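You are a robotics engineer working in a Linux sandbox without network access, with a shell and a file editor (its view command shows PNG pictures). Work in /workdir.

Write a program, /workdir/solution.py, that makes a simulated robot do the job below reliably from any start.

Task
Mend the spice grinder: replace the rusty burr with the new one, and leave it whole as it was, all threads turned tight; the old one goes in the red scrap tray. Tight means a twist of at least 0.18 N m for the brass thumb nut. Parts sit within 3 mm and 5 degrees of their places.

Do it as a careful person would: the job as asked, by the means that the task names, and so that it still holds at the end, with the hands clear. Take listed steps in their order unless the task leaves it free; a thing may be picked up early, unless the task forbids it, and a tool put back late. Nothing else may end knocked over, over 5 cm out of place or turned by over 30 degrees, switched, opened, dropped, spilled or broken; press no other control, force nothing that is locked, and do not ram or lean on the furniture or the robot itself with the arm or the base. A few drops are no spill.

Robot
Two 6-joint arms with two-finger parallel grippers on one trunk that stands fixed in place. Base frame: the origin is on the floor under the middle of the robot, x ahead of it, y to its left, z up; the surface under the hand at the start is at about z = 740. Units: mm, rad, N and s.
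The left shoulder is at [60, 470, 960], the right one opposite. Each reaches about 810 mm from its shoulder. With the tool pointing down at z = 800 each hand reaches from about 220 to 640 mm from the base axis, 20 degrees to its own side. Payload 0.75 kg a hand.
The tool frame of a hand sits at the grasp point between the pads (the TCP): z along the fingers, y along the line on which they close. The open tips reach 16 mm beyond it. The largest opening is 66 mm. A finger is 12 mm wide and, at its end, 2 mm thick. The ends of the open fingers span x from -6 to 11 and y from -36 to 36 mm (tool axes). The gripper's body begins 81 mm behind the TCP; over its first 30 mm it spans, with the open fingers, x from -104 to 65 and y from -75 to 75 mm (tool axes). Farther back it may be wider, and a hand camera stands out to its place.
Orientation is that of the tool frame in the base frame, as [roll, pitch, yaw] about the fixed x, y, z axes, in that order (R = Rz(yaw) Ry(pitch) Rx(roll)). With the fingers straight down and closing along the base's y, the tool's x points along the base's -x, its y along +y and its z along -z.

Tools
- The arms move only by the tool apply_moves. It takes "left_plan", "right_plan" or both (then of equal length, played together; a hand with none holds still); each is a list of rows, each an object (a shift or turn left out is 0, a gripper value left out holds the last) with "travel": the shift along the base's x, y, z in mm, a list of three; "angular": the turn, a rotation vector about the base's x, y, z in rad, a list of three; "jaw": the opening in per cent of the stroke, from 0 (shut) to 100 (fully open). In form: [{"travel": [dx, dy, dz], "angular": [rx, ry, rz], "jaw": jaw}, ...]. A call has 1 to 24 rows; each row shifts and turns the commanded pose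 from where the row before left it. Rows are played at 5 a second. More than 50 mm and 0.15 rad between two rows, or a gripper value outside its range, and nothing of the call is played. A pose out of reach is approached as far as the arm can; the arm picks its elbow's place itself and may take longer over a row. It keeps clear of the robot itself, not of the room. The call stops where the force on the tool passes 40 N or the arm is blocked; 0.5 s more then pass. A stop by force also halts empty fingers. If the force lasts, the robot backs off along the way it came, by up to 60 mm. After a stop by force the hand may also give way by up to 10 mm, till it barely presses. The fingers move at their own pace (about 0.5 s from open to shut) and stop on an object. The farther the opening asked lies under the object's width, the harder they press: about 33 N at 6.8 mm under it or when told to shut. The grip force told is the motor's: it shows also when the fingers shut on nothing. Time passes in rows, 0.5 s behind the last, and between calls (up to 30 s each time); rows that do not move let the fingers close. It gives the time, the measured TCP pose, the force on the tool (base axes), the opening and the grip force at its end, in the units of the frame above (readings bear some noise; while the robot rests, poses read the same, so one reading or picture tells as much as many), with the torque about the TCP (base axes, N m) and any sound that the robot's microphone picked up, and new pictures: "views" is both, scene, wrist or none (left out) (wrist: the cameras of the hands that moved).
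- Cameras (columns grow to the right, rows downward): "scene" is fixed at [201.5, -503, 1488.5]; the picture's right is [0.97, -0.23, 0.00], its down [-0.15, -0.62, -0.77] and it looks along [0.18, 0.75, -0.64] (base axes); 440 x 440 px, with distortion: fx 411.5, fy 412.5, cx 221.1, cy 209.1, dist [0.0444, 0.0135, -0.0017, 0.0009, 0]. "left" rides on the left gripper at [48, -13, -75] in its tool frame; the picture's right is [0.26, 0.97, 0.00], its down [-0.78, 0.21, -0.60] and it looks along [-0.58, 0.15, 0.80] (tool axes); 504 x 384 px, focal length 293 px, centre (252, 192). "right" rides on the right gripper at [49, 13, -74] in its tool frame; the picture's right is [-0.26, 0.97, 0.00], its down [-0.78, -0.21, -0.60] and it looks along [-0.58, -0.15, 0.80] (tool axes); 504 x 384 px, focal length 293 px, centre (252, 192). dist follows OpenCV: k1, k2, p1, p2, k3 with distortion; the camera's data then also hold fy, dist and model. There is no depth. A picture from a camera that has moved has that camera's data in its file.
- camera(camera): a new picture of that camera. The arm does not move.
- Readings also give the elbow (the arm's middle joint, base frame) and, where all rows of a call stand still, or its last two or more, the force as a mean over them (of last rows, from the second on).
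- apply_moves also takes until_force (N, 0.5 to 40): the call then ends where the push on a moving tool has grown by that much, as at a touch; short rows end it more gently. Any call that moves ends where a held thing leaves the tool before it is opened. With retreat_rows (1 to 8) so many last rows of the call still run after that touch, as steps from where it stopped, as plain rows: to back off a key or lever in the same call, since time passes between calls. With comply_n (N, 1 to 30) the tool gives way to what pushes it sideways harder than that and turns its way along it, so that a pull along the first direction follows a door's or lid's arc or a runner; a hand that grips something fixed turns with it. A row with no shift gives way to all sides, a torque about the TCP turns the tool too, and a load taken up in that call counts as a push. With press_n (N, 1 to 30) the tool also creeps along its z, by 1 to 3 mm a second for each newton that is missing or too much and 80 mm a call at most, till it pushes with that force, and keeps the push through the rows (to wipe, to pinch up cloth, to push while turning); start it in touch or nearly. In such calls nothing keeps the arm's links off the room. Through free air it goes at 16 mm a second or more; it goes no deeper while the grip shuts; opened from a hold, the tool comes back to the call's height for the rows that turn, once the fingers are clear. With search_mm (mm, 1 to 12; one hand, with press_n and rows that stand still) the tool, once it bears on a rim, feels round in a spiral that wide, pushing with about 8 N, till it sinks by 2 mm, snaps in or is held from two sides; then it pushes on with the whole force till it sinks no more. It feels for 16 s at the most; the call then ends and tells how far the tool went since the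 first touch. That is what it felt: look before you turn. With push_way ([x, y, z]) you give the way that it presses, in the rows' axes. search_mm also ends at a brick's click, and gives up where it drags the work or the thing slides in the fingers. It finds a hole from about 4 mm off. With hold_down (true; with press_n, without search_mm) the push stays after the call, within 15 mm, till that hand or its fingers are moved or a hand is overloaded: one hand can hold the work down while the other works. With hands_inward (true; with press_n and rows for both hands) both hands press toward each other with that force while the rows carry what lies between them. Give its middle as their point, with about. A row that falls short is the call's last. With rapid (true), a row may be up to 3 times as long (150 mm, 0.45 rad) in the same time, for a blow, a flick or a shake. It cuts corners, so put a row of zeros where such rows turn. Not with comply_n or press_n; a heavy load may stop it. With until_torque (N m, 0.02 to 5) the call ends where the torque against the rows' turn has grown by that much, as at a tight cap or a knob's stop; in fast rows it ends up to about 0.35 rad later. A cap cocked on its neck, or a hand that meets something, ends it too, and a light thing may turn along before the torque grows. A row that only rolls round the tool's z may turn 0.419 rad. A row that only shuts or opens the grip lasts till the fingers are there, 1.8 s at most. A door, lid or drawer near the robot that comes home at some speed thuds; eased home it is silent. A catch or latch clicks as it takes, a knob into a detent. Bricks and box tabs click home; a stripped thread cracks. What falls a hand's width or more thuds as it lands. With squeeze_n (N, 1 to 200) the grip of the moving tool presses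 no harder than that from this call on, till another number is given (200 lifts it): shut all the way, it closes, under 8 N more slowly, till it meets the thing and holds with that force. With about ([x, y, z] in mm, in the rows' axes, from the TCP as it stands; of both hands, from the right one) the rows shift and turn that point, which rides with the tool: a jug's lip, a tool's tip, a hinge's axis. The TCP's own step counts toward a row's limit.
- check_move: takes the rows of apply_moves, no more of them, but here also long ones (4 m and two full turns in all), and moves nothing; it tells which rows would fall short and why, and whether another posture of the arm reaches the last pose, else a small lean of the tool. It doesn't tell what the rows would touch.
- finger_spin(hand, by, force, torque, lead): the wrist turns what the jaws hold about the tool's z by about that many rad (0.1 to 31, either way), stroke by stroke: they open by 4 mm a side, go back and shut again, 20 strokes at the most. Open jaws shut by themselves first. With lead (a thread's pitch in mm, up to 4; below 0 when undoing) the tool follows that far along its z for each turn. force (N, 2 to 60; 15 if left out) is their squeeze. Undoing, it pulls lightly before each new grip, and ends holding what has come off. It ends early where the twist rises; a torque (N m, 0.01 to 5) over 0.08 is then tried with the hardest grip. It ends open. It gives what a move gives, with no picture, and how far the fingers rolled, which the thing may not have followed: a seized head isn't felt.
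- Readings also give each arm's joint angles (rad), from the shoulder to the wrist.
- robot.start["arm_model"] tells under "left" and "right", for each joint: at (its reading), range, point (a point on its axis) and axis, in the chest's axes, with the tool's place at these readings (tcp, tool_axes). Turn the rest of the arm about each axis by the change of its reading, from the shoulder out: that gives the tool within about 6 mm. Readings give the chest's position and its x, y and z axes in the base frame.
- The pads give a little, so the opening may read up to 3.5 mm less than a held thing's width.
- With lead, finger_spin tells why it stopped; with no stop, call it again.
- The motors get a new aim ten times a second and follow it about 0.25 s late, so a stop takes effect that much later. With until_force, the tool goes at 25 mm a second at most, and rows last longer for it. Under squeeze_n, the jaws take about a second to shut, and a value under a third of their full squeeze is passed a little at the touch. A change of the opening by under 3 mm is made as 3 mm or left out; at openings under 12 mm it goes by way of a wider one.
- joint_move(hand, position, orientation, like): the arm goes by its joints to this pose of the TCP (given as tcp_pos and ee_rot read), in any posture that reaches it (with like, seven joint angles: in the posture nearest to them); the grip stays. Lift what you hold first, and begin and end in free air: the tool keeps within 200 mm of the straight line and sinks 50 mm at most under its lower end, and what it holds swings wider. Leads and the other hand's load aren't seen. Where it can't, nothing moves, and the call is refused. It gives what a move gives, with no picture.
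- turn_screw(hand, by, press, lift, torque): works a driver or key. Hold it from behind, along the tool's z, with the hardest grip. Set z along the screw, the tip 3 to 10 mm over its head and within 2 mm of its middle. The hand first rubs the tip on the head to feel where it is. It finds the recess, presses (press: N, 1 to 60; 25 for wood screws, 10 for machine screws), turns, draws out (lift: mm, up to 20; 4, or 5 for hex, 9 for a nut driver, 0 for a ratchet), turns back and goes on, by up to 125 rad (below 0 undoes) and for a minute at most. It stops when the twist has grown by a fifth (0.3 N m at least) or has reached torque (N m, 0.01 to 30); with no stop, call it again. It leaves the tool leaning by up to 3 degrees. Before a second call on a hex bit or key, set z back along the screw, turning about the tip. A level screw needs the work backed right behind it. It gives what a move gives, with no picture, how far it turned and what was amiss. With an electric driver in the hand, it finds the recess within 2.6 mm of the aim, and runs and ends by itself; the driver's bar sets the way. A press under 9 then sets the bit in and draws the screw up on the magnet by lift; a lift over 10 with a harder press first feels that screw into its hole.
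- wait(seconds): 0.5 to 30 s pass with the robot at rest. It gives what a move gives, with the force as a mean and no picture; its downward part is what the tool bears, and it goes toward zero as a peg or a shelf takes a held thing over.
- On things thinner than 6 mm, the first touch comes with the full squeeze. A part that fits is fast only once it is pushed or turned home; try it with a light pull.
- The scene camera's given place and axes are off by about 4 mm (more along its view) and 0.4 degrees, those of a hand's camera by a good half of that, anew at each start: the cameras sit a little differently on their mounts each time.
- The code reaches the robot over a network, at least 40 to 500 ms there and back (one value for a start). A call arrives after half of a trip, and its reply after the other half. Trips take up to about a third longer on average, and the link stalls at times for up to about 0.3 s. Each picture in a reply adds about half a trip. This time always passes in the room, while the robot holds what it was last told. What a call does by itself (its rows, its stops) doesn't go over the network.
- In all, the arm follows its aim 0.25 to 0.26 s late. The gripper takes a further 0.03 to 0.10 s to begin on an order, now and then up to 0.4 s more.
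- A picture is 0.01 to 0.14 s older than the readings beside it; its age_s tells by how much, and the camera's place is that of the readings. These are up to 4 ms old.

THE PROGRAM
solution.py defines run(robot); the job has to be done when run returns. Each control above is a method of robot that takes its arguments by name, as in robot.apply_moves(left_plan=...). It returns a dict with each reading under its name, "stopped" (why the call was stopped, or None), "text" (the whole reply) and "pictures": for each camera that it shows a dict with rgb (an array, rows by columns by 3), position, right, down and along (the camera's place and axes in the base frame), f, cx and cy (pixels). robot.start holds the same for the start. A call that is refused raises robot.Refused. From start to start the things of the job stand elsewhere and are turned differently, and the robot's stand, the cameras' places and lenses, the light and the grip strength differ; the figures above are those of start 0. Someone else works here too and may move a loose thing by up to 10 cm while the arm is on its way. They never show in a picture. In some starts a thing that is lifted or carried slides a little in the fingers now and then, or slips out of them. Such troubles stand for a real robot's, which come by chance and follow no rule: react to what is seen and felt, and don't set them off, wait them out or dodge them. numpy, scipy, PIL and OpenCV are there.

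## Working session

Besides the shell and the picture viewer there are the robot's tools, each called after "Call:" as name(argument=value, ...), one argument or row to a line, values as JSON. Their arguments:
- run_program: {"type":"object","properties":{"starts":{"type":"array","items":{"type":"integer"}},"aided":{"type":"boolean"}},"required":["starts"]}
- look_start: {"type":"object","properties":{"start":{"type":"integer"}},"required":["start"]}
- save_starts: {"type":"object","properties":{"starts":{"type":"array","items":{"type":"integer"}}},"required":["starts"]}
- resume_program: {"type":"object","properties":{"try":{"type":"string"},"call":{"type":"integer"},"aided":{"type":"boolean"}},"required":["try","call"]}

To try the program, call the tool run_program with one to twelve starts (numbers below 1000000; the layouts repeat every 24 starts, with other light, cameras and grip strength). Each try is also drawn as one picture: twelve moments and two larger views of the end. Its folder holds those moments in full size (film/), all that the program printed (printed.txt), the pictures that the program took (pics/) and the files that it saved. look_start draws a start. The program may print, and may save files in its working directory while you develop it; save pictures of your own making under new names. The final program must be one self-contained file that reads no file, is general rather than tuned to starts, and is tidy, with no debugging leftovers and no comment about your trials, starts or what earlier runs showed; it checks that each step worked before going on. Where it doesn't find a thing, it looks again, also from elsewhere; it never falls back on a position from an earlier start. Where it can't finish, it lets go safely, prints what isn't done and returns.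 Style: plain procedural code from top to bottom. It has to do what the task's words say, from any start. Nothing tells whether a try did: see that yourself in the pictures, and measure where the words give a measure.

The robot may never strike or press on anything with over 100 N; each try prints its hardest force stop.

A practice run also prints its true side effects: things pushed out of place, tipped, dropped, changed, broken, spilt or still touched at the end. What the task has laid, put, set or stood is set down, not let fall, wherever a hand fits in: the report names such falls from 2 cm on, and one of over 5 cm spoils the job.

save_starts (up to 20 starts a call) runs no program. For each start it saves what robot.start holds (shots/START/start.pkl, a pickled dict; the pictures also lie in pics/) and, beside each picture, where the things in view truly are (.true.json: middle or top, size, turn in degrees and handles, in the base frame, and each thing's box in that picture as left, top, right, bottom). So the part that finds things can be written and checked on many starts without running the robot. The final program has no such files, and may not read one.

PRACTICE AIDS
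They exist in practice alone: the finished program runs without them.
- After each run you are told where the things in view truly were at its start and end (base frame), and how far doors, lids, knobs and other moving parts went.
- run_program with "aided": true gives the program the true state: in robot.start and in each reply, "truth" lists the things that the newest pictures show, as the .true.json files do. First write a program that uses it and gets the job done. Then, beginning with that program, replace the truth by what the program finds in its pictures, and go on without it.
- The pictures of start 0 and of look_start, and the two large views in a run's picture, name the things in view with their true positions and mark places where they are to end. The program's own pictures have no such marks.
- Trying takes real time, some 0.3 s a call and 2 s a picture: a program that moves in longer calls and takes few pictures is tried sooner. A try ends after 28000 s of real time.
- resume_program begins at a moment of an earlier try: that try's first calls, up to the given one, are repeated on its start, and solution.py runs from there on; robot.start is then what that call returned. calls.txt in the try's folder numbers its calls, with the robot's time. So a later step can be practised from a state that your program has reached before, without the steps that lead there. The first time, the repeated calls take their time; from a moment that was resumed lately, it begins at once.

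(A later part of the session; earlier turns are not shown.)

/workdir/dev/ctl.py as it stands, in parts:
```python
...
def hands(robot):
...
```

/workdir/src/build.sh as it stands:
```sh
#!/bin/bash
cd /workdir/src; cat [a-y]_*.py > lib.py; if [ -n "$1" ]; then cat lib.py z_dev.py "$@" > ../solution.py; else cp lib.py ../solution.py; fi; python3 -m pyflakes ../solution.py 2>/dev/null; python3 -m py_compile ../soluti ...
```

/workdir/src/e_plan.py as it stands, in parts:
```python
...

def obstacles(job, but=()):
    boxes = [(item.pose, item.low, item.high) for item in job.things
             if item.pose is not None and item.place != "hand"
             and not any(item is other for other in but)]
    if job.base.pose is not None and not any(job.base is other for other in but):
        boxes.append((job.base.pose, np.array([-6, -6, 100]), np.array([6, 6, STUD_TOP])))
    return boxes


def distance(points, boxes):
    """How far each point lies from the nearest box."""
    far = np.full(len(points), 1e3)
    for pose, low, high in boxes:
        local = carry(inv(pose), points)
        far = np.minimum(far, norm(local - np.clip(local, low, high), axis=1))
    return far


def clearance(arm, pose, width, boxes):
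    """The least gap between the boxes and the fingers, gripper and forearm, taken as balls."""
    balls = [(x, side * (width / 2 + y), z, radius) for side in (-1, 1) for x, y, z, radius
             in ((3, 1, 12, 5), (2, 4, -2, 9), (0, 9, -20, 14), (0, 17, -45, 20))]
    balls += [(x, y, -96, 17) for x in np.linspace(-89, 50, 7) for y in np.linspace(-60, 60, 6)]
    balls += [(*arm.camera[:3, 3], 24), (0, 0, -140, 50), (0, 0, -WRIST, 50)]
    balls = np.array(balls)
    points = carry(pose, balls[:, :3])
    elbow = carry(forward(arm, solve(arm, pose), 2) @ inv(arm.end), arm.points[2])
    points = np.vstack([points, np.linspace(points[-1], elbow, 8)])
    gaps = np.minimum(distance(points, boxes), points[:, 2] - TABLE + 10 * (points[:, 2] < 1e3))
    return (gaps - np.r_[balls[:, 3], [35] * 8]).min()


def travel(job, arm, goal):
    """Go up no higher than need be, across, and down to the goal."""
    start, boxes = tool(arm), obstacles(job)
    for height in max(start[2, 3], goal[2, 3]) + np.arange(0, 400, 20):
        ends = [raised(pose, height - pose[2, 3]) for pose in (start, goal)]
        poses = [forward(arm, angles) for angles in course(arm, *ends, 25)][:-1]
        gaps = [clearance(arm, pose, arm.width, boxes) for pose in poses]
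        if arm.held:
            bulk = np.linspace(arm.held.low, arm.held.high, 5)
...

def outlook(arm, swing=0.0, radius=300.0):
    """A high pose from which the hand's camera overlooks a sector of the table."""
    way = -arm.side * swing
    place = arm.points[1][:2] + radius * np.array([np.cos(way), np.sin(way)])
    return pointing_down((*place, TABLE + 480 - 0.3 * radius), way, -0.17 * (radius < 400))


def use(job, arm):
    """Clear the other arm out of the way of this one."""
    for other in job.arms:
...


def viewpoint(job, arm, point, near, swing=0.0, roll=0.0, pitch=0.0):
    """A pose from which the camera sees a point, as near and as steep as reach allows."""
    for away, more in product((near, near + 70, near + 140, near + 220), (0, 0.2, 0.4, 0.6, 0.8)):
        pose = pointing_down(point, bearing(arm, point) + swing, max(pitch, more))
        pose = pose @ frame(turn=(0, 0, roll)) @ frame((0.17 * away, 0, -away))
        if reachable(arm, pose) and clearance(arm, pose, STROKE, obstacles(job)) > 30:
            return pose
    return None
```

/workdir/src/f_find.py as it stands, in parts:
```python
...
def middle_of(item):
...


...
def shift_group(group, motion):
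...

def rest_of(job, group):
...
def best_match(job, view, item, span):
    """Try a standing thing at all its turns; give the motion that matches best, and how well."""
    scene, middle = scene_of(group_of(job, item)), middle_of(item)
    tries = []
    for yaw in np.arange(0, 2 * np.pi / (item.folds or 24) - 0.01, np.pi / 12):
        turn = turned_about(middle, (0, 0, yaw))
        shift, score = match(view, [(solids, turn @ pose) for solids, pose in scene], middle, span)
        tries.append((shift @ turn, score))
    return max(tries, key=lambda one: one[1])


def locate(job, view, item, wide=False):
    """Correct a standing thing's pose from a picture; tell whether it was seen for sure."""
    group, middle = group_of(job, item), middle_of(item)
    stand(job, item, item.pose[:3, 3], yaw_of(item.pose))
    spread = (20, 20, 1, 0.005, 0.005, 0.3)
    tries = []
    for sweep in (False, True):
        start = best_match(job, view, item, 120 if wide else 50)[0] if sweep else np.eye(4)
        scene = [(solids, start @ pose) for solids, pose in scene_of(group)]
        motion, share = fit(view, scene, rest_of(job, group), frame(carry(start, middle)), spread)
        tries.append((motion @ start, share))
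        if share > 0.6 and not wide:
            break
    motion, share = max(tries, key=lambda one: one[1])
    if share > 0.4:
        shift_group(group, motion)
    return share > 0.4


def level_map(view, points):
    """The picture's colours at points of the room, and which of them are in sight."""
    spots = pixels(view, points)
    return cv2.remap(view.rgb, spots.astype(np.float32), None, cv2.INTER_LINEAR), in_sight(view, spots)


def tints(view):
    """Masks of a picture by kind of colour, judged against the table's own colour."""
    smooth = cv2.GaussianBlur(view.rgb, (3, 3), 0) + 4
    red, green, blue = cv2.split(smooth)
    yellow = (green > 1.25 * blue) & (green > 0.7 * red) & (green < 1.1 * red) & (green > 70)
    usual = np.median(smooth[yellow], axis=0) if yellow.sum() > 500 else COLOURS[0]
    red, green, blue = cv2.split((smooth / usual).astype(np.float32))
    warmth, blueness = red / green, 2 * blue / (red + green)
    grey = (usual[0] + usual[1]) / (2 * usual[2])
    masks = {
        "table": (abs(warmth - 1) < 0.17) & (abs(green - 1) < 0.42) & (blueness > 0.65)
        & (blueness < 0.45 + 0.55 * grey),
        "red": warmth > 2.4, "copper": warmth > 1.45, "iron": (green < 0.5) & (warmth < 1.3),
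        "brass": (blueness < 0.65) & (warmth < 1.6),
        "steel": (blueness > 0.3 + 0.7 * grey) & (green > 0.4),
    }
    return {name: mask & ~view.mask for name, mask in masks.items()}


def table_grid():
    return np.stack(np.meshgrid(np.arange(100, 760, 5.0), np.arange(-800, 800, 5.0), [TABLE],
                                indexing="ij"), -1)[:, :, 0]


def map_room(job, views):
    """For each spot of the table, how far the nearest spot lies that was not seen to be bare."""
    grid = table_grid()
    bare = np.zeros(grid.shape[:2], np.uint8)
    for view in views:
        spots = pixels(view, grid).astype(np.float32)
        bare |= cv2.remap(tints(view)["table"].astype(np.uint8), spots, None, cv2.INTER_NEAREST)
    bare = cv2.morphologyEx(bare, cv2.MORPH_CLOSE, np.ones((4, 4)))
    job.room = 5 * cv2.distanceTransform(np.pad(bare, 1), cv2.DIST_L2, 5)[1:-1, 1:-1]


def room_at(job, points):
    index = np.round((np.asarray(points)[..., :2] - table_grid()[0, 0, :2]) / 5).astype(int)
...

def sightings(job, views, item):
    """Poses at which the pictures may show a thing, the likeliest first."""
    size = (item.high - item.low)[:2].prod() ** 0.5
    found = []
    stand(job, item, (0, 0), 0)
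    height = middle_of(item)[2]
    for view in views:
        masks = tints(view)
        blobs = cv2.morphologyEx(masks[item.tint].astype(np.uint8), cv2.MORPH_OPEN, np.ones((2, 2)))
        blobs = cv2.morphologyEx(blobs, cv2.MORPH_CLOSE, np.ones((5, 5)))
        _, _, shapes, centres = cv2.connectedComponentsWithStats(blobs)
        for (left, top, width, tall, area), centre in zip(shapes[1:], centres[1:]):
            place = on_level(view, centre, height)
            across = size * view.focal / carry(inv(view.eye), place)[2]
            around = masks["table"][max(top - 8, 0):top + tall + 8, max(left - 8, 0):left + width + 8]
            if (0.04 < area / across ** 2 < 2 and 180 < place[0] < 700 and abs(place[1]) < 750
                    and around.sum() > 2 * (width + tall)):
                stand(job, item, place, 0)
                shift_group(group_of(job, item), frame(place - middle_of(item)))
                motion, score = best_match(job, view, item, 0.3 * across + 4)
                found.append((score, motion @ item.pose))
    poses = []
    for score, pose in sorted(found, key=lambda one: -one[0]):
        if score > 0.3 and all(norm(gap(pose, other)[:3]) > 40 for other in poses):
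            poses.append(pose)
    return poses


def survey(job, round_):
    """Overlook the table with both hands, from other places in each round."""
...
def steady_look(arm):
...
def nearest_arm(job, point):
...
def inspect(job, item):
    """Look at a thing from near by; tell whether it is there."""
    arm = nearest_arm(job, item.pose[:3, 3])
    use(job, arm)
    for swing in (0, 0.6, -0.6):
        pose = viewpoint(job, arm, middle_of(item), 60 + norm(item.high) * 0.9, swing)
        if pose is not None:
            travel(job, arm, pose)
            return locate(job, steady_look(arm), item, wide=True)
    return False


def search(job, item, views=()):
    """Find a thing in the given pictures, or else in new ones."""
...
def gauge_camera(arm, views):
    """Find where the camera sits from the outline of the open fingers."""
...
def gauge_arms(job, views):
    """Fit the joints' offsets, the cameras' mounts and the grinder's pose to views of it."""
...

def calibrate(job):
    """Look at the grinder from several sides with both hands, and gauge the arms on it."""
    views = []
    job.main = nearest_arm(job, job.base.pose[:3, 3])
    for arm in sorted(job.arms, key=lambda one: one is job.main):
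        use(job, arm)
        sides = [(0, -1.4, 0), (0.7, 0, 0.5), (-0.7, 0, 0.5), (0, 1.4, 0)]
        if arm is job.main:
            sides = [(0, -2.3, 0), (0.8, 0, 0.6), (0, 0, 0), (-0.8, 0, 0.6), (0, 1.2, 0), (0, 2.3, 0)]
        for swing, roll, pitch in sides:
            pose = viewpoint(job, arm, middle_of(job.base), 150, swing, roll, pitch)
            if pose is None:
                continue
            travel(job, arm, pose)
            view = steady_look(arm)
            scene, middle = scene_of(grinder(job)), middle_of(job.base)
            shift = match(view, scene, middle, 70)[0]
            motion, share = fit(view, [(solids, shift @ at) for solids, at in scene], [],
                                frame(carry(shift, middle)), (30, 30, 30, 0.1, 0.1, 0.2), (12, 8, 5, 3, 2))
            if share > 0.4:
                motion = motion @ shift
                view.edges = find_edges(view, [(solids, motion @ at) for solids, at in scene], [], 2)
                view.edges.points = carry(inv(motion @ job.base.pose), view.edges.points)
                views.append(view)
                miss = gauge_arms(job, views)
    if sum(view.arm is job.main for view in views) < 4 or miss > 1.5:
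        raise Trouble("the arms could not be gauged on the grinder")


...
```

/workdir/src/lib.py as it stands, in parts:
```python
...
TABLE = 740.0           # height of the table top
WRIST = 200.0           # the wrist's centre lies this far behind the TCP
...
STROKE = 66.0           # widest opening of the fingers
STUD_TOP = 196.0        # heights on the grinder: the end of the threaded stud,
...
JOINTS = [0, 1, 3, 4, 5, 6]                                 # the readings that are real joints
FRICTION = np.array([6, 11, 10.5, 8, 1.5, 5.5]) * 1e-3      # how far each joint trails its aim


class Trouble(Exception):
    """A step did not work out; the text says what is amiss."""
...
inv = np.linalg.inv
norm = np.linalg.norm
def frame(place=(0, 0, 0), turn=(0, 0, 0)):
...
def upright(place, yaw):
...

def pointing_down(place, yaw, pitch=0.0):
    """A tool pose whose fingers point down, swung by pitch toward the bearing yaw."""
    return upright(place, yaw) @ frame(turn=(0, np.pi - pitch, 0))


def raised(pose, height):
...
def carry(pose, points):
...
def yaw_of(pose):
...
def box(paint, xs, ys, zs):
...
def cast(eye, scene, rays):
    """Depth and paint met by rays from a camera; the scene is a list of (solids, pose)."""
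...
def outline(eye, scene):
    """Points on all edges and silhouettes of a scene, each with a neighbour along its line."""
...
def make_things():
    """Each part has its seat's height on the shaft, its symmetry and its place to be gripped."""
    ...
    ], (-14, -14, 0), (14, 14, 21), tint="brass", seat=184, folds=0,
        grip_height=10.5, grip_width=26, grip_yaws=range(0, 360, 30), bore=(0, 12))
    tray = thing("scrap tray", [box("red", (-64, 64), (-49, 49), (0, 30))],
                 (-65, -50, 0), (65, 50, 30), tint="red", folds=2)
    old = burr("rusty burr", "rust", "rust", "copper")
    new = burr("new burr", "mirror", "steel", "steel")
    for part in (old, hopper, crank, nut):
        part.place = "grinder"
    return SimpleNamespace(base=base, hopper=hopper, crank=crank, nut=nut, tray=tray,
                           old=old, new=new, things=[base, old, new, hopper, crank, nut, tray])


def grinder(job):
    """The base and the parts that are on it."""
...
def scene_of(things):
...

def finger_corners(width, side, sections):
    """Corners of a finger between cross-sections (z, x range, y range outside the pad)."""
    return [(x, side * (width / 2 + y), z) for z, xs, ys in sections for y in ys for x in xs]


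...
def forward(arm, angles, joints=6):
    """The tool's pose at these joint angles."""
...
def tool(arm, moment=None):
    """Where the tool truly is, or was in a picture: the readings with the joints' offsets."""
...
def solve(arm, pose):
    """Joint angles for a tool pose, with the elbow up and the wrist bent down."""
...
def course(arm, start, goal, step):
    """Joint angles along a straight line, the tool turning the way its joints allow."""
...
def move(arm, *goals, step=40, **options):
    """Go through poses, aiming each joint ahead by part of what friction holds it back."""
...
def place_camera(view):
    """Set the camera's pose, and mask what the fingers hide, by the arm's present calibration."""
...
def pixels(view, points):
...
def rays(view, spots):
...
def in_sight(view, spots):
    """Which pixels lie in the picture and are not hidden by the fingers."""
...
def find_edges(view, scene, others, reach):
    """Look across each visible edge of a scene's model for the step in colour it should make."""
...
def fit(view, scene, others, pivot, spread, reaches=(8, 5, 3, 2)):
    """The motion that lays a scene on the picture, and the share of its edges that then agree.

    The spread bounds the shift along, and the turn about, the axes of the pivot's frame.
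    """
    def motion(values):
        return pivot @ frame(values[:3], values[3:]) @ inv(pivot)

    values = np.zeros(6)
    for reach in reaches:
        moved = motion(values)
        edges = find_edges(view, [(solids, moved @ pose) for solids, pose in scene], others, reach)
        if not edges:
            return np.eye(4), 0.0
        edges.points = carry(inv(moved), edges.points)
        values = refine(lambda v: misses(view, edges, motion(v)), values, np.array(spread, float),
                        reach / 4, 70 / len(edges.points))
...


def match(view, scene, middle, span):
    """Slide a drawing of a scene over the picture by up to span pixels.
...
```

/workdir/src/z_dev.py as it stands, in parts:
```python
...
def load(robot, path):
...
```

```bash
cd /workdir; cat dev/x5.py; ls runs; ls runs/014_start1; cat shots/1/*scene*.true.json | head -c 5000
```

```text
import time
def run(robot):
    h=resume(robot); G=h.G; gx,gy=G[:2,3]; gyaw=np.degrees(rotvec(G)[2]); t0=time.time()
    B=m_base(D1); H=m_hop(D1)
    def mark(s):
        assert not h.now['stopped'], done(h)
        print('==',s,'call',len(LOG)-1,'t',h.now['t'],'real',round(time.time()-t0),'w',h.now['left_width'],'F',h.now['left_wrist_force'],h.now['left_grip_force'],'tool',true_tool(h)[:3,3])
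    def put(x,y,z,yaw,high):
        goto(h,down([x,y,high],yaw)); goto(h,down([x,y,z+12],yaw),3); goto(h,down([x,y,z-2],yaw),1,step=3); mark('down')
        jaw(h,80); goto(h,down([x,y,z+35],yaw),2); look(h); goto(h,down([x,y,high],yaw))
    def roll(a):
        n=int(np.ceil(abs(a)/.41)); z=tool_of(h.now,'left')[:3,2]
        return [{'angular':list(z*a/n)}]*n
    z=942.
    for k in range(12):
        play(h,[{'jaw':60}]+roll(q_of(h.now,'left')[5]+2.6))
        T=true_tool(h); yaw=np.degrees(np.arctan2(-T[1,0],-T[0,0]))
        if k<2: track(h,B+H,G)
        goto(h,down([gx,gy,z],yaw),4,tol=1.); 
        play(h,[{'jaw':0}]); z0=h.now['left_tcp_pos'][2]; mark('grip')
        pull=7 if k>4 else 0
        play(h,[{'travel':[0,0,pull]}]+roll(-5.2)); mark('rolled'); print(h.now['left_moment'],h.now['left_joint angles'])
        if k<1: track(h,B+H,G)
        truth(h,['nut']); z+=.8
        if h.now['left_tcp_pos'][2]-z0>3.5: break
        if pull: play(h,[{'travel':[0,0,-pull]}])
    else: return done(h)
    play(h,[{'travel':[0,0,4]}]*2); mark('nut up')
    if h.now['left_wrist_force'][2]<-4: return done(h)
    play(h,[{'travel':[0,0,6]}]*4); look(h); truth(h,['nut','crank']); mark('nut up')
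    track(h,B+H,G)
    put(330,340,757,0,985); truth(h,['nut'])
    c=carry(G,[27,0,0])
    goto(h,down([c[0],c[1],985],gyaw),2); track(h,B+H,G); jaw(h,55)
    goto(h,down([c[0],c[1],950],gyaw),3); track(h,B+H,G)
    goto(h,down([c[0],c[1],926],gyaw),5,step=8); track(h,B+H,G); jaw(h,0); look(h); mark('crank grip'); truth(h,['crank'])
    goto(h,down([c[0],c[1],965],gyaw),1,step=4); track(h,B+H,G); mark('crank up'); truth(h,['crank','hopper','base'])
    put(400,400,757,-30,990); truth(h,['crank'])
    yaw=gyaw+90
    goto(h,down([gx,gy,985],yaw),2); track(h,B+H,G)
    goto(h,down([gx-50,gy+20,950],yaw,35),1); track(h,B+H,G)
    goto(h,down([gx,gy,965],yaw),3); track(h,B+H,G); jaw(h,65)
    goto(h,down([gx,gy,914],yaw),6,step=8); track(h,B+H,G); jaw(h,0); look(h); mark('hopper grip')
    goto(h,down([gx,gy,950],yaw),1,step=4); look(h); mark('hopper up'); truth(h,['hopper','base','rusty'])
    goto(h,down([gx,gy,1025],yaw),3,step=8); look(h); mark('hopper up'); truth(h,['hopper','base','rusty'])
    put(540,370,814,-20,1025); truth(h,['hopper'])
    done(h)
    for yaw,pitch,dist in [(-21,0,200),(24,0,200),(-21,30,190),(-66,20,190),(-21,50,190),(-21,-15,200)]:
        T=down([0,0,0],yaw,pitch); v=np.array([-0.58,0.15,0.80])-0.3*np.array([-0.78,0.21,-0.60]); v/=np.linalg.norm(v)
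        T[:3,3]=np.array([gx,gy,875])-T[:3,:3]@(v*dist+[48,-13,-75]); goto(h,T); track(h,B,G)
    mark('end'); done(h)
002_start1
004_start0
005_start10
006_start10
007_start10
008_start10
008_start3
009_start10
010_start10
011_start10
012_start10
013_start0
013_start10
013_start38
014_start0
014_start1
014_start10
014_start11
014_start2
014_start3
014_start4
014_start5
014_start6
014_start7
014_start8
014_start9
calls.txt
film
film.png
pics
printed.txt
room.pkl
solution.py
state_64.pkl
views.pklcat: 'shots/1/*scene*.true.json': No such file or directory
```

View /workdir/start0/pics/000_scene.png

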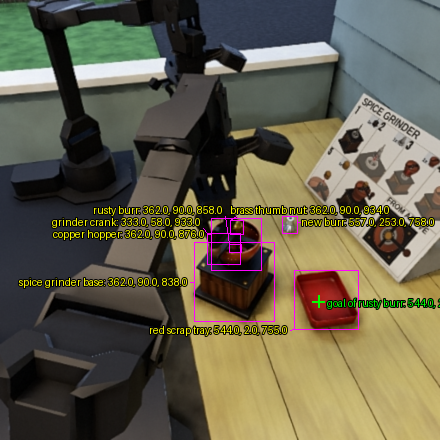

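```bash
cd /workdir && cat tbl.py mont.py; python3 tbl.py | head -30; cat > /tmp/r.py <<'E'
import pickle,numpy as np,cv2
ims=[]
for s in range(12):
    try: r=pickle.load(open(f'runs/014_start{s}/room.pkl','rb'))
    except Exception: r=np.zeros((132,320))
    im=cv2.applyColorMap(np.clip(r*3,0,255).astype(np.uint8),cv2.COLORMAP_JET); im[r==0]=0
    ims.append(cv2.copyMakeBorder(im[::-1,::-1],2,2,2,2,cv2.BORDER_CONSTANT,value=(255,255,255)))
cv2.imwrite('/tmp/room.png',np.vstack([np.hstack(ims[i:i+3]) for i in range(0,12,3)]))
E
python3 /tmp/r.py
```

```text
import json,pickle,glob,numpy as np
for i in range(24):
    T={}
    for c in ['scene','left','right']:
        for t in json.load(open(f'shots/{i}/pics/000_{c}.true.json'))['things']: T.setdefault(t['name'],t)
    s=pickle.load(open(f'shots/{i}/start.pkl','rb'))
    print(i, 'L',s['left_tcp_pos'],'R',s['right_tcp_pos'],'cam',s['pictures']['scene']['position'], s['pictures']['scene']['rgb'].shape,s['pictures']['left']['f'])
    for n,t in T.items():
        if n!='scrap': print('    ',n,t['centre'],t['size'],t['yaw'],t['foot_top_z'])
import sys,glob
from PIL import Image, ImageDraw
out=sys.argv[1]; cols=int(sys.argv[2]); sc=float(sys.argv[3]); fs=sys.argv[4:]
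ims=[Image.open(f).convert('RGB') for f in fs]
w=int(max(i.width for i in ims)*sc);h=int(max(i.height for i in ims)*sc)
W=Image.new('RGB',(w*cols,h*((len(ims)+cols-1)//cols)))
for j,(i,f) in enumerate(zip(ims,fs)):
    i=i.resize((int(i.width*sc),int(i.height*sc)),Image.LANCZOS)
    ImageDraw.Draw(i).text((3,3),f.split('/')[-1],fill=(0,255,255))
    W.paste(i,(w*(j%cols),h*(j//cols)))
W.save(out)
0 L [289.1, 205.2, 1116.6] R [280.7, -66.4, 1091.7] cam [ 201.5 -503.  1488.5] (440, 440, 3) 293.3
     spice grinder base [362.0, 90.0, 838.0] [140.0, 140.0, 196.0] -132.0 [740.0, 936.0]
     new burr [557.0, 253.0, 758.0] [36.0, 36.0, 36.0] 128.0 [740.0, 776.0]
     copper hopper [362.0, 90.0, 876.0] [103.0, 106.0, 72.0] -132.0 [840.0, 912.0]
     grinder crank [333.0, 58.0, 933.0] [109.0, 26.0, 42.0] -132.0 [912.0, 954.0]
     brass thumb nut [362.0, 90.0, 934.0] [26.0, 26.0, 21.0] -132.0 [924.0, 945.0]
     rusty burr [362.0, 90.0, 858.0] [36.0, 36.0, 36.0] -132.0 [840.0, 876.0]
     red scrap tray [544.0, 2.0, 755.0] [130.0, 100.0, 30.0] 86.0 [740.0, 770.0]
1 L [264.9, 117.5, 1092.8] R [315.7, -159.9, 1092.5] cam [ 267.1  538.  1576. ] (440, 440, 3) 293.3
     spice grinder base [425.0, 40.0, 838.0] [140.0, 140.0, 196.0] -70.0 [740.0, 936.0]
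     new burr [347.0, -268.0, 758.0] [36.0, 36.0, 36.0] -156.0 [740.0, 776.0]
     copper hopper [425.0, 40.0, 876.0] [103.0, 106.0, 72.0] -70.0 [840.0, 912.0]
     grinder crank [440.0, -1.0, 933.0] [109.0, 26.0, 42.0] -70.0 [912.0, 954.0]
     brass thumb nut [425.0, 40.0, 934.0] [26.0, 26.0, 21.0] -70.0 [924.0, 945.0]
     rusty burr [425.0, 40.0, 858.0] [36.0, 36.0, 36.0] -70.0 [840.0, 876.0]
     red scrap tray [527.0, -164.0, 755.0] [130.0, 100.0, 30.0] 147.0 [740.0, 770.0]
2 L [280.3, 216.9, 1139.4] R [287.2, -25.9, 1091.5] cam [  27.4  768.  1400.3] (440, 440, 3) 293.3
     spice grinder base [481.0, 159.0, 838.0] [140.0, 140.0, 196.0] -58.0 [740.0, 936.0]
     new burr [299.0, 89.0, 758.0] [36.0, 36.0, 36.0] 134.0 [740.0, 776.0]
     copper hopper [481.0, 159.0, 876.0] [103.0, 106.0, 72.0] -58.0 [840.0, 912.0]
     grinder crank [504.0, 122.0, 933.0] [109.0, 26.0, 42.0] -58.0 [912.0, 954.0]
     brass thumb nut [481.0, 159.0, 934.0] [26.0, 26.0, 21.0] -58.0 [924.0, 945.0]
     rusty burr [481.0, 159.0, 858.0] [36.0, 36.0, 36.0] -58.0 [840.0, 876.0]
     red scrap tray [470.0, -170.0, 755.0] [130.0, 100.0, 30.0] -90.0 [740.0, 770.0]
3 L [329.9, 365.3, 1093.7] R [300.5, -470.4, 1156.3] cam [ 302.7  817.2 1704. ] (440, 440, 3) 293.3
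     spice grinder base [445.0, 246.0, 838.0] [140.0, 140.0, 196.0] -122.0 [740.0, 936.0]
     new burr [630.0, 54.0, 758.0] [36.0, 36.0, 36.0] -82.0 [740.0, 776.0]
     copper hopper [445.0, 246.0, 876.0] [103.0, 106.0, 72.0] -122.0 [840.0, 912.0]
     grinder crank [422.0, 209.0, 933.0] [109.0, 26.0, 42.0] -122.0 [912.0, 954.0]
     brass thumb nut [445.0, 246.0, 934.0] [26.0, 26.0, 21.0] -122.0 [924.0, 945.0]
```

View /tmp/room.png

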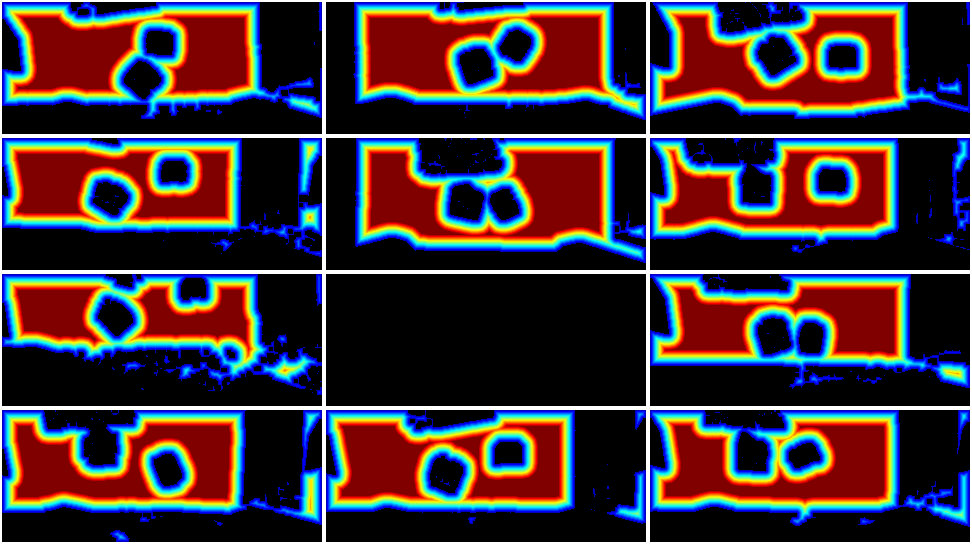

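View /workdir/runs/014_start1/film.png

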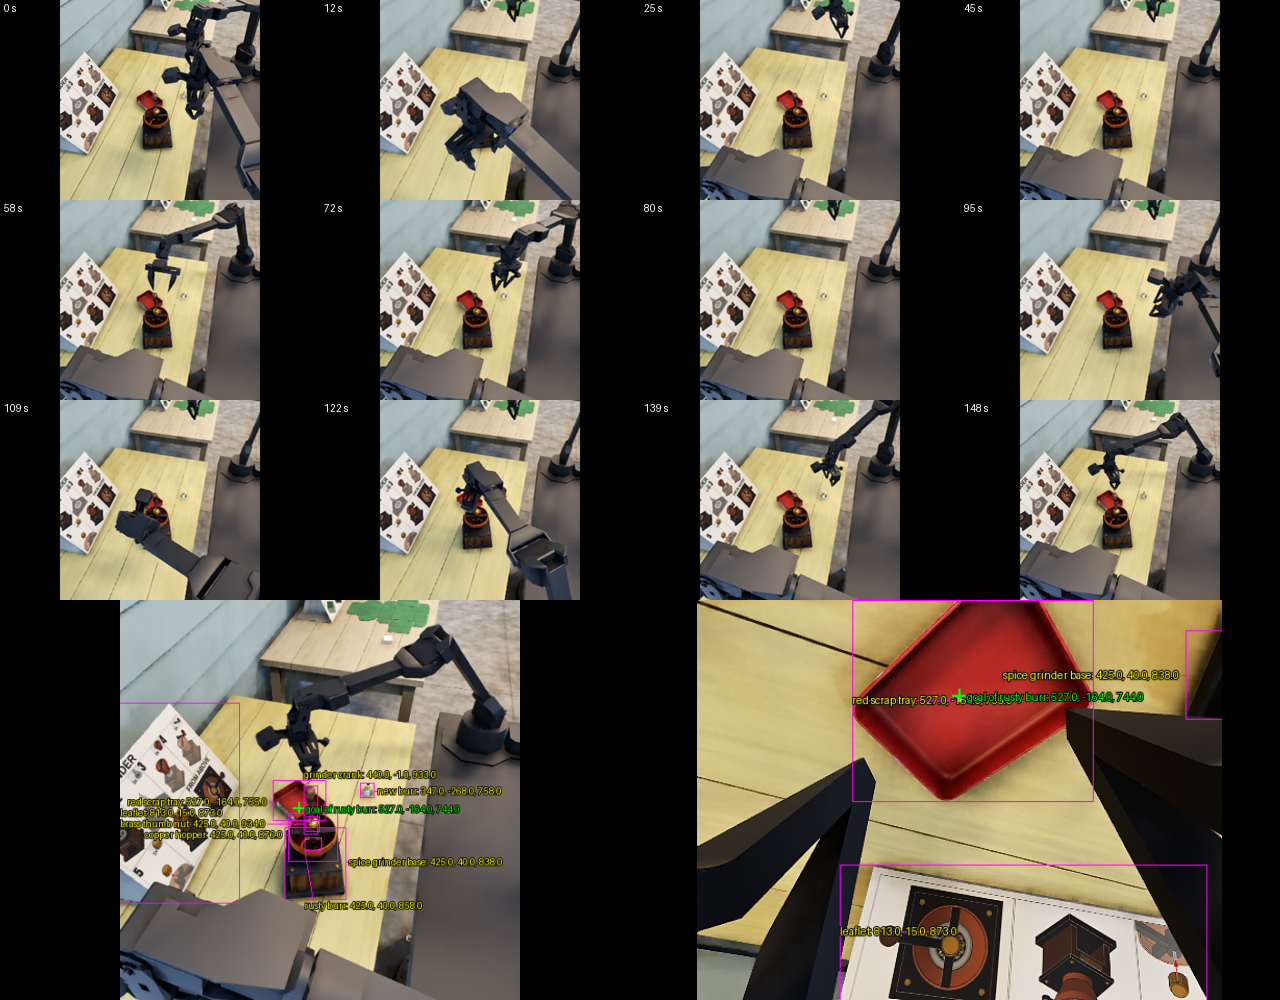

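```bash
cd /workdir && python3 - <<'E'
import json
for i in (0,3,4,5,6):
    T={}
    for c in ['scene','left','right']:
        for t in json.load(open(f'shots/{i}/pics/000_{c}.true.json'))['things']: T.setdefault(t['name'],t)
    print(i,{k:v for k,v in T.get('leaflet',{}).items() if k!='box'})
E
python3 tbl.py | grep -E "base|new burr|tray" | awk '{printf "%s", $0; if (NR%3==0) print ""}' | sed -E 's/\[[0-9.]+, [0-9.]+, [0-9.]+\] (-?[0-9]+)\.0 \[740[^]]*\]/\1/g; s/\.0//g; s/ +/ /g; s/spice grinder base/G/; s/new burr/B/; s/red scrap tray/T/; s/, (838|758|755)\]/]/g' | cat -n; python3 - <<'E'
import pickle
s=pickle.load(open('/workdir/shots/0/start.pkl','rb')); m=s['arm_model']['left']
print(m['range']); print(m['point'])
E
```

```text
0 {}
3 {}
4 {}
5 {}
6 {}
     1	 G [362, 90] -132 B [557, 253] 128 T [544, 2] 86
     2	 G [425, 40] -70 B [347, -268] -156 T [527, -164] 147
     3	 G [481, 159] -58 B [299, 89] 134 T [470, -170] -90
     4	 G [445, 246] -122 B [630, 54] -82 spice grinder base [427, 94] -102
     5	 B [275, -334] -3 T [424, -100] 23 G [490, 255] -93
     6	 B [509, 63] 52 G [535, 215] -47 new burr [448, -89] 92
     7	 G [417, 158] -62 B [307, 6] 9 T [384, -110] -153
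     8	 G [426, 174] -73 B [586, 182] -133 spice grinder base [531, 301] -85
     9	 B [474, 177] 21 G [418, 193] -111 new burr [399, 55] -125
    10	 T [520, -120] -90 G [514, 282] -90 B [291, -8] -26
    11	 G [448, 149] -90 B [401, 10] -31 T [470, -120] -90
    12	 G [389, 151] -20 B [571, -124] 47 T [470, -270] -90
    13	 G [473, 247] -97 B [382, 25] 74 spice grinder base [420, 157] -137
    14	 B [319, 20] -77 T [520, -120] -90 G [511, 160] -108
    15	 B [506, 14] 44 T [403, -195] -15 G [484, 281] -18
    16	 B [420, -74] 92 G [434, 86] -122 new burr [536, -54] 108
    17	 T [520, -220] -90 G [538, 287] -124 B [481, 137] -91
    18	 G [396, 62] -142 B [537, -82] -112 T [463, -229] 98
    19	 G [474, 194] -155 B [489, 39] -77 T [544, -92] 25
    20	 G [431, 102] -139 B [471, -51] -178 spice grinder base [486, 252] -90
    21	 B [377, 128] -81 T [336, -3] -130[[-3.05433, 3.05433], [-1.81514, 1.22173], [0.0, 0.0], [0.03491, 3.10669], [-3.05433, 3.05433], [-1.8326, 2.19911], [-3.05433, 3.05433]]
[[60.0, 470.0, -48.1], [60.0, 470.0, 0.0], [60.0, 470.0, 0.0], [98.7, 425.3, 300.1], [227.3, 276.8, 337.7], [291.6, 202.6, 356.4], [290.2, 204.0, 251.7]]
```

```bash
cd /workdir/src && python3 - <<'E'
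import re
s=open('f_find.py').read()

s=s.replace('''    spread = (20, 20, 1, 0.005, 0.005, 0.3)
    tries = []''','''    spread = (20, 20, 1, 0.005, 0.005, 0.3) if job.main else (20, 20, 20, 0.06, 0.06, 0.3)
    tries = []''')

a=s.index('def level_map'); b=s.index('def tints')
s=s[:a]+s[b:]

a=s.index('def table_grid'); b=s.index('def sightings')
s=s[:a]+'''def map_room(job, views):
    """Note the table's spots that are bare or under known things, and how deep in them each lies."""
    for view in views:
        spots = pixels(view, GRID).astype(np.float32)
        job.bare |= cv2.remap(tints(view)["table"].astype(np.uint8), spots, None, cv2.INTER_NEAREST)
    job.bare |= (distance(GRID.reshape(-1, 3), obstacles(job)) < 25).reshape(job.bare.shape)
    bare = np.pad(cv2.morphologyEx(job.bare, cv2.MORPH_CLOSE, np.ones((5, 5))), 1)
    inside, outside = (cv2.distanceTransform(mask, cv2.DIST_L2, 5) for mask in (bare, 1 - bare))
    job.room = 5 * (inside - outside)[1:-1, 1:-1]


'''+s[b:]
s=s.replace('180 < place[0] < 700','180 < place[0] < 760')
s=s.replace('''            travel(job, arm, pose)
            return locate(job, steady_look(arm), item, wide=True)
''','''            travel(job, arm, pose)
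            return locate(job, steady_look(arm), item, wide=True)
''')
s=s.replace('clearance(arm, pose, STROKE, obstacles(job))','clearance(job, arm, pose, STROKE)')

a=s.index('def calibrate'); 
s=s[:a]+'''def circle_grinder(job, main):
    """Pictures of the grinder from several sides, with both hands."""
    views = []
    for arm in sorted(job.arms, key=lambda one: one is main):
        use(job, arm)
        sides = [(0, -1.4, 0), (0.7, 0, 0.5), (-0.7, 0, 0.5), (0, 1.4, 0)]
        if arm is main:
            sides = [(0, -2.3, 0), (0.8, 0, 0.6), (0, 0, 0), (-0.8, 0, 0.6), (0, 1.2, 0), (0, 2.3, 0)]
        for swing, roll, pitch in sides:
            pose = viewpoint(job, arm, middle_of(job.base), 150, swing, roll, pitch)
            if pose is not None:
                travel(job, arm, pose)
                views.append(steady_look(arm))
    return views


def trace_grinder(job, view):
    """Note the grinder's edges in a picture; tell how well each of its quarter turns matches."""
    place_camera(view)
    scene, middle = scene_of(grinder(job)), middle_of(job.base)
    shift = match(view, scene, middle, 70)[0]
    motion, share = fit(view, moved(scene, shift), [], frame(carry(shift, middle)),
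                        (30, 30, 30, 0.1, 0.1, 0.2), (12, 8, 5, 3, 2))
    scene, pose = moved(scene, motion @ shift), motion @ shift @ job.base.pose
    view.edges = find_edges(view, scene, [], 2) if share > 0.35 else None
    if not view.edges:
        return np.zeros(4)
    view.edges.points = carry(inv(pose), view.edges.points)
    return np.array([match(view, moved(scene, pose @ quarter @ inv(pose)),
                           carry(pose, (0, 0, 120)), 2)[1] for quarter in QUARTERS])


def calibrate(job):
    """Gauge the arms on the grinder, and make sure which way its crank points."""
    main = nearest_arm(job, job.base.pose[:3, 3])
    views = circle_grinder(job, main)
    for _ in range(2):
        votes, traced, miss = 0, [], np.inf
        for view in views[::-1]:
            votes = votes + trace_grinder(job, view)
            if view.edges:
                traced.append(view)
                miss = gauge_arms(job, traced)
        pose = job.base.pose
        shift_group(grinder(job), pose @ QUARTERS[votes.argmax()] @ inv(pose))
        if votes.argmax() == 0:
            break
    counts = [sum(view.arm is arm for view in traced) for arm in job.arms]
    if miss > 1.5 or min(counts) < 2 or sum(counts) < 6:
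        raise Trouble("the arms could not be gauged on the grinder")
    job.main = main


def get_bearings(job):
    views = survey(job, 0)
    for arm in job.arms:
        gauge_camera(arm, [view for view in views if view.arm is arm])
    for view in views:
        place_camera(view)
    search(job, job.base, views)
    calibrate(job)
    for view in views:
        place_camera(view)
    for item in (job.new, job.tray):
        search(job, item, views)
    map_room(job, views)


'''
s=s.replace('''        shift, score = match(view, [(solids, turn @ pose) for solids, pose in scene], middle, span)''','''        shift, score = match(view, moved(scene, turn), middle, span)''')
s=s.replace('''        scene = [(solids, start @ pose) for solids, pose in scene_of(group)]
        motion, share = fit(view, scene, rest_of(job, group), frame(carry(start, middle)), spread)''','''        motion, share = fit(view, moved(scene_of(group), start), rest_of(job, group),
                            frame(carry(start, middle)), spread)''')
open('f_find.py','w').write(s)

s=open('d_see.py').read()
s=s.replace('''        moved = motion(values)
        edges = find_edges(view, [(solids, moved @ pose) for solids, pose in scene], others, reach)
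        if not edges:
            return np.eye(4), 0.0
        edges.points = carry(inv(moved), edges.points)''','''        edges = find_edges(view, moved(scene, motion(values)), others, reach)
        if not edges:
            return np.eye(4), 0.0
        edges.points = carry(inv(motion(values)), edges.points)''')
open('d_see.py','w').write(s)

s=open('b_parts.py').read()
s=s.replace('''def finger_corners''','''def moved(scene, motion):
    return [(solids, motion @ pose) for solids, pose in scene]


def finger_corners''')
s=s.replace('''    return SimpleNamespace(base=base, hopper=hopper, crank=crank, nut=nut, tray=tray,
                           old=old, new=new, things=[base, old, new, hopper, crank, nut, tray])''','''    return SimpleNamespace(base=base, hopper=hopper, crank=crank, nut=nut, tray=tray,
                           old=old, new=new, things=[base, old, new, hopper, crank, nut, tray],
                           main=None, bare=np.zeros(GRID.shape[:2], np.uint8),
                           room=np.full(GRID.shape[:2], 200.0))''')
open('b_parts.py','w').write(s)

s=open('a_geo.py').read()
s=s.replace('''      # how far each joint trails its aim
''','''      # how far each joint trails its aim
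GRID = np.stack(np.meshgrid(np.arange(100, 860, 5.0), np.arange(-800, 800, 5.0), [TABLE],
                            indexing="ij"), -1)[:, :, 0]    # the spots of the table that are mapped
''')
s=s.replace('''def pointing_down''','''QUARTERS = [upright((0, 0, 0), quarter * np.pi / 2) for quarter in range(4)]


def pointing_down''')
open('a_geo.py','w').write(s)

s=open('e_plan.py').read()
a=s.index('PAD ='); b=s.index('def outlook')
s=s[:a]+'''def obstacles(job, but=()):
    """Boxes round the things that stand about, as (pose, low, high)."""
    boxes = [(item.pose, item.low, item.high) for item in job.things
             if item.pose is not None and item.place != "hand" and item.name not in but]
    if job.base.pose is not None and "shaft" not in but:
        boxes.append((job.base.pose, (-6, -6, 100), (6, 6, STUD_TOP)))
    return boxes


def distance(points, boxes):
    """How far each point lies from the nearest box."""
    far = np.full(len(points), 1e3)
    for pose, low, high in boxes:
        local = carry(inv(pose), points)
        far = np.minimum(far, norm(local - np.clip(local, low, high), axis=1))
    return far


def room_at(job, points):
    """How far the points lie inside the part of the table that is known to be free."""
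    index = np.round((points[:, :2] - GRID[0, 0, :2]) / 5).astype(int)
    return job.room[tuple(np.clip(index, 0, np.array(job.room.shape) - 1).T)]


def clearance(job, arm, pose, width, but=()):
    """The least gap round the fingers, the gripper and the forearm, taken as balls.

    Whatever stands beyond the free part of the table is taken to rise steeply from its edge.
    """
    balls = [(x, side * (width / 2 + y), z, radius) for x, y, z, radius
             in ((3, 1, 12, 5), (2, 4, -2, 9), (0, 9, -20, 14), (0, 17, -45, 20)) for side in (-1, 1)]
    balls += [(x, y, -96, 17) for x in np.linspace(-89, 50, 7) for y in np.linspace(-60, 60, 6)]
    balls = np.array(balls + [(*arm.camera[:3, 3], 24), (0, 0, -140, 50), (0, 0, -WRIST, 50)])
    points = carry(pose, balls[:, :3])
    elbow = carry(forward(arm, solve(arm, pose), 2) @ inv(arm.end), arm.points[2])
    points = np.vstack([points, np.linspace(points[-1], elbow, 8)])
    height = points[:, 2] - TABLE
    beyond = np.where((points[:, 0] > 400) & (height < 300),
                      0.9 * room_at(job, points) + 0.45 * height, np.inf)
    height[:4] = np.inf             # the fingertips may go down to the table
    gaps = np.minimum.reduce([distance(points, obstacles(job, but)), height, beyond])
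    return (gaps - np.r_[balls[:, 3], [35] * 8]).min()


def travel(job, arm, goal):
    """Go up no higher than need be, across, and down to the goal."""
    start, boxes = tool(arm), obstacles(job)
    for height in max(start[2, 3], goal[2, 3]) + np.arange(0, 400, 20):
        ends = [raised(pose, height - pose[2, 3]) for pose in (start, goal)]
        poses = [forward(arm, angles) for angles in course(arm, *ends, 25)][:-1]
        gaps = [clearance(job, arm, pose, arm.width) for pose in poses]
        if arm.held:
            bulk = np.linspace(arm.held.low, arm.held.high, 5)
            bulk = list(product(bulk[:, 0], bulk[:, 1], [0]))
            gaps += [distance(carry(pose @ arm.grip, bulk), boxes).min() - 5 for pose in poses]
        if min(gaps) > 12 or height > TABLE + 340:
            break
    stops = [end for end, pose in zip(ends, (start, goal)) if end[2, 3] > pose[2, 3] + 5]
    move(arm, *stops, goal)
    if arm.stopped:
        raise Trouble(f"the {arm.name} arm was stopped on its way")


'''+s[b:]
s=s.replace('clearance(arm, pose, STROKE, obstacles(job))','clearance(job, arm, pose, STROKE)')
open('e_plan.py','w').write(s)
E
./build.sh; cat > /workdir/off.py <<'E'
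import pickle,sys,numpy as np,cv2
exec(open('/workdir/src/lib.py').read())
np.set_printoptions(precision=2, suppress=True, linewidth=200)
def views_of(run):
    V=pickle.load(open(f'/workdir/runs/{run}/views.pkl','rb'))
    for v in V: v['view'].rgb=v['view'].rgb.astype(np.float32)
    return V
def overlay(view,scene,others=(),scale=2,col=(0,255,0)):
    im=cv2.resize(np.clip(255*(view.rgb/255)**0.7,0,255).astype(np.uint8)[...,::-1],None,fx=scale,fy=scale,interpolation=cv2.INTER_CUBIC)
    if scene:
        P,_=outline(view.eye,scene); s=pixels(view,P); d=carry(inv(view.eye),P)[:,2]
        met,_=cast(view.eye,list(scene)+list(others),rays(view,s))
        for p in s[(met>d-3)&in_sight(view,s)]: cv2.circle(im,tuple(((p+0.5)*scale-0.5).round().astype(int)),0 if scale<3 else 1,col,-1)
    return im
E
cat > /tmp/t1.py <<'E'
exec(open('/workdir/off.py').read())
import time
for s in map(int,sys.argv[1:]):
    V=views_of(f'014_start{s}')
    cal=[v for v in V if v['fits'] and v['fits'][0]['spread'][2]==30]
    job=make_things(); job.arms=sorted({id(v['view'].arm):v['view'].arm for v in V}.values(),key=lambda a:a.name)
    for a in job.arms: a.offsets=np.zeros(6); a.mount=np.r_[a.seen_mount,0,0,0]
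    for t in job.things: t.pose=cal[0]['things'][t.name][0]
    circle_grinder=lambda j,m:[v['view'] for v in cal]
    _t=trace_grinder if 'tg0' not in globals() else tg0; tg0=_t
    def trace_grinder(j,v):
        r=tg0(j,v); print('   ',v.arm.name,r); return r
    t0=time.time()
    try: calibrate(job)
    except Trouble as e: print(e)
    T=cal[-1]['truth']['spice grinder base']
    print(s,job.base.pose[:2,3],np.degrees(yaw_of(job.base.pose)),T['centre'],T['yaw'],time.time()-t0)
E
cd /workdir; python3 /tmp/t1.py 1 9 2
```

```text
    left [0.74 0.84 0.82 0.82]
    left [0.66 0.73 0.64 0.68]
    left [0.72 0.76 0.75 0.69]
    left [0.63 0.77 0.75 0.75]
    left [0.76 0.76 0.74 0.73]
    left [0.68 0.84 0.82 0.75]
    right [0.83 0.85 0.83 0.82]
    right [0.8  0.77 0.75 0.81]
    right [0.78 0.83 0.73 0.74]
    right [0.71 0.85 0.78 0.77]
    left [0.85 0.82 0.82 0.74]
    left [0.74 0.64 0.68 0.66]
    left [0.76 0.75 0.69 0.72]
    left [0.77 0.75 0.75 0.63]
    left [0.76 0.73 0.73 0.75]
    left [0.84 0.82 0.75 0.68]
    right [0.85 0.83 0.81 0.83]
    right [0.78 0.75 0.81 0.81]
    right [0.84 0.73 0.75 0.78]
    right [0.86 0.78 0.77 0.72]
1 [423.62  39.67] -69.13556295737669 [425.0, 40.0, 838.0] -70.0 24.108696699142456
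    left [0.66 0.74 0.76 0.69]
    left [0.66 0.62 0.59 0.64]
    left [0.77 0.76 0.74 0.76]
    left [0.7  0.7  0.6  0.65]
    left [0. 0. 0. 0.]
    left [0.7  0.71 0.63 0.69]
    right [0. 0. 0. 0.]
    right [0.85 0.89 0.81 0.84]
    left [0.8  0.74 0.65 0.69]
    left [0.8  0.68 0.74 0.76]
    left [0.8  0.75 0.79 0.78]
    left [0.75 0.63 0.66 0.74]
    left [0.76 0.77 0.75 0.73]
    left [0.76 0.57 0.7  0.68]
    right [0.78 0.78 0.78 0.74]
    right [0.89 0.82 0.84 0.85]
9 [531.15 302.58] -85.01254379741843 [531.0, 301.0, 838.0] -85.0 15.419553995132446
    left [0.8  0.78 0.78 0.71]
    left [0.82 0.67 0.72 0.68]
    left [0.8  0.77 0.73 0.77]
    left [0.84 0.77 0.77 0.69]
    left [0.81 0.77 0.75 0.76]
    left [0.84 0.81 0.74 0.71]
    right [0.75 0.78 0.77 0.74]
    right [0.75 0.71 0.73 0.65]
    right [0.78 0.7  0.74 0.73]
    right [0.83 0.73 0.77 0.71]
2 [475.78 159.77] -57.79191751271586 [481.0, 159.0, 838.0] -58.0 12.401092767715454
```

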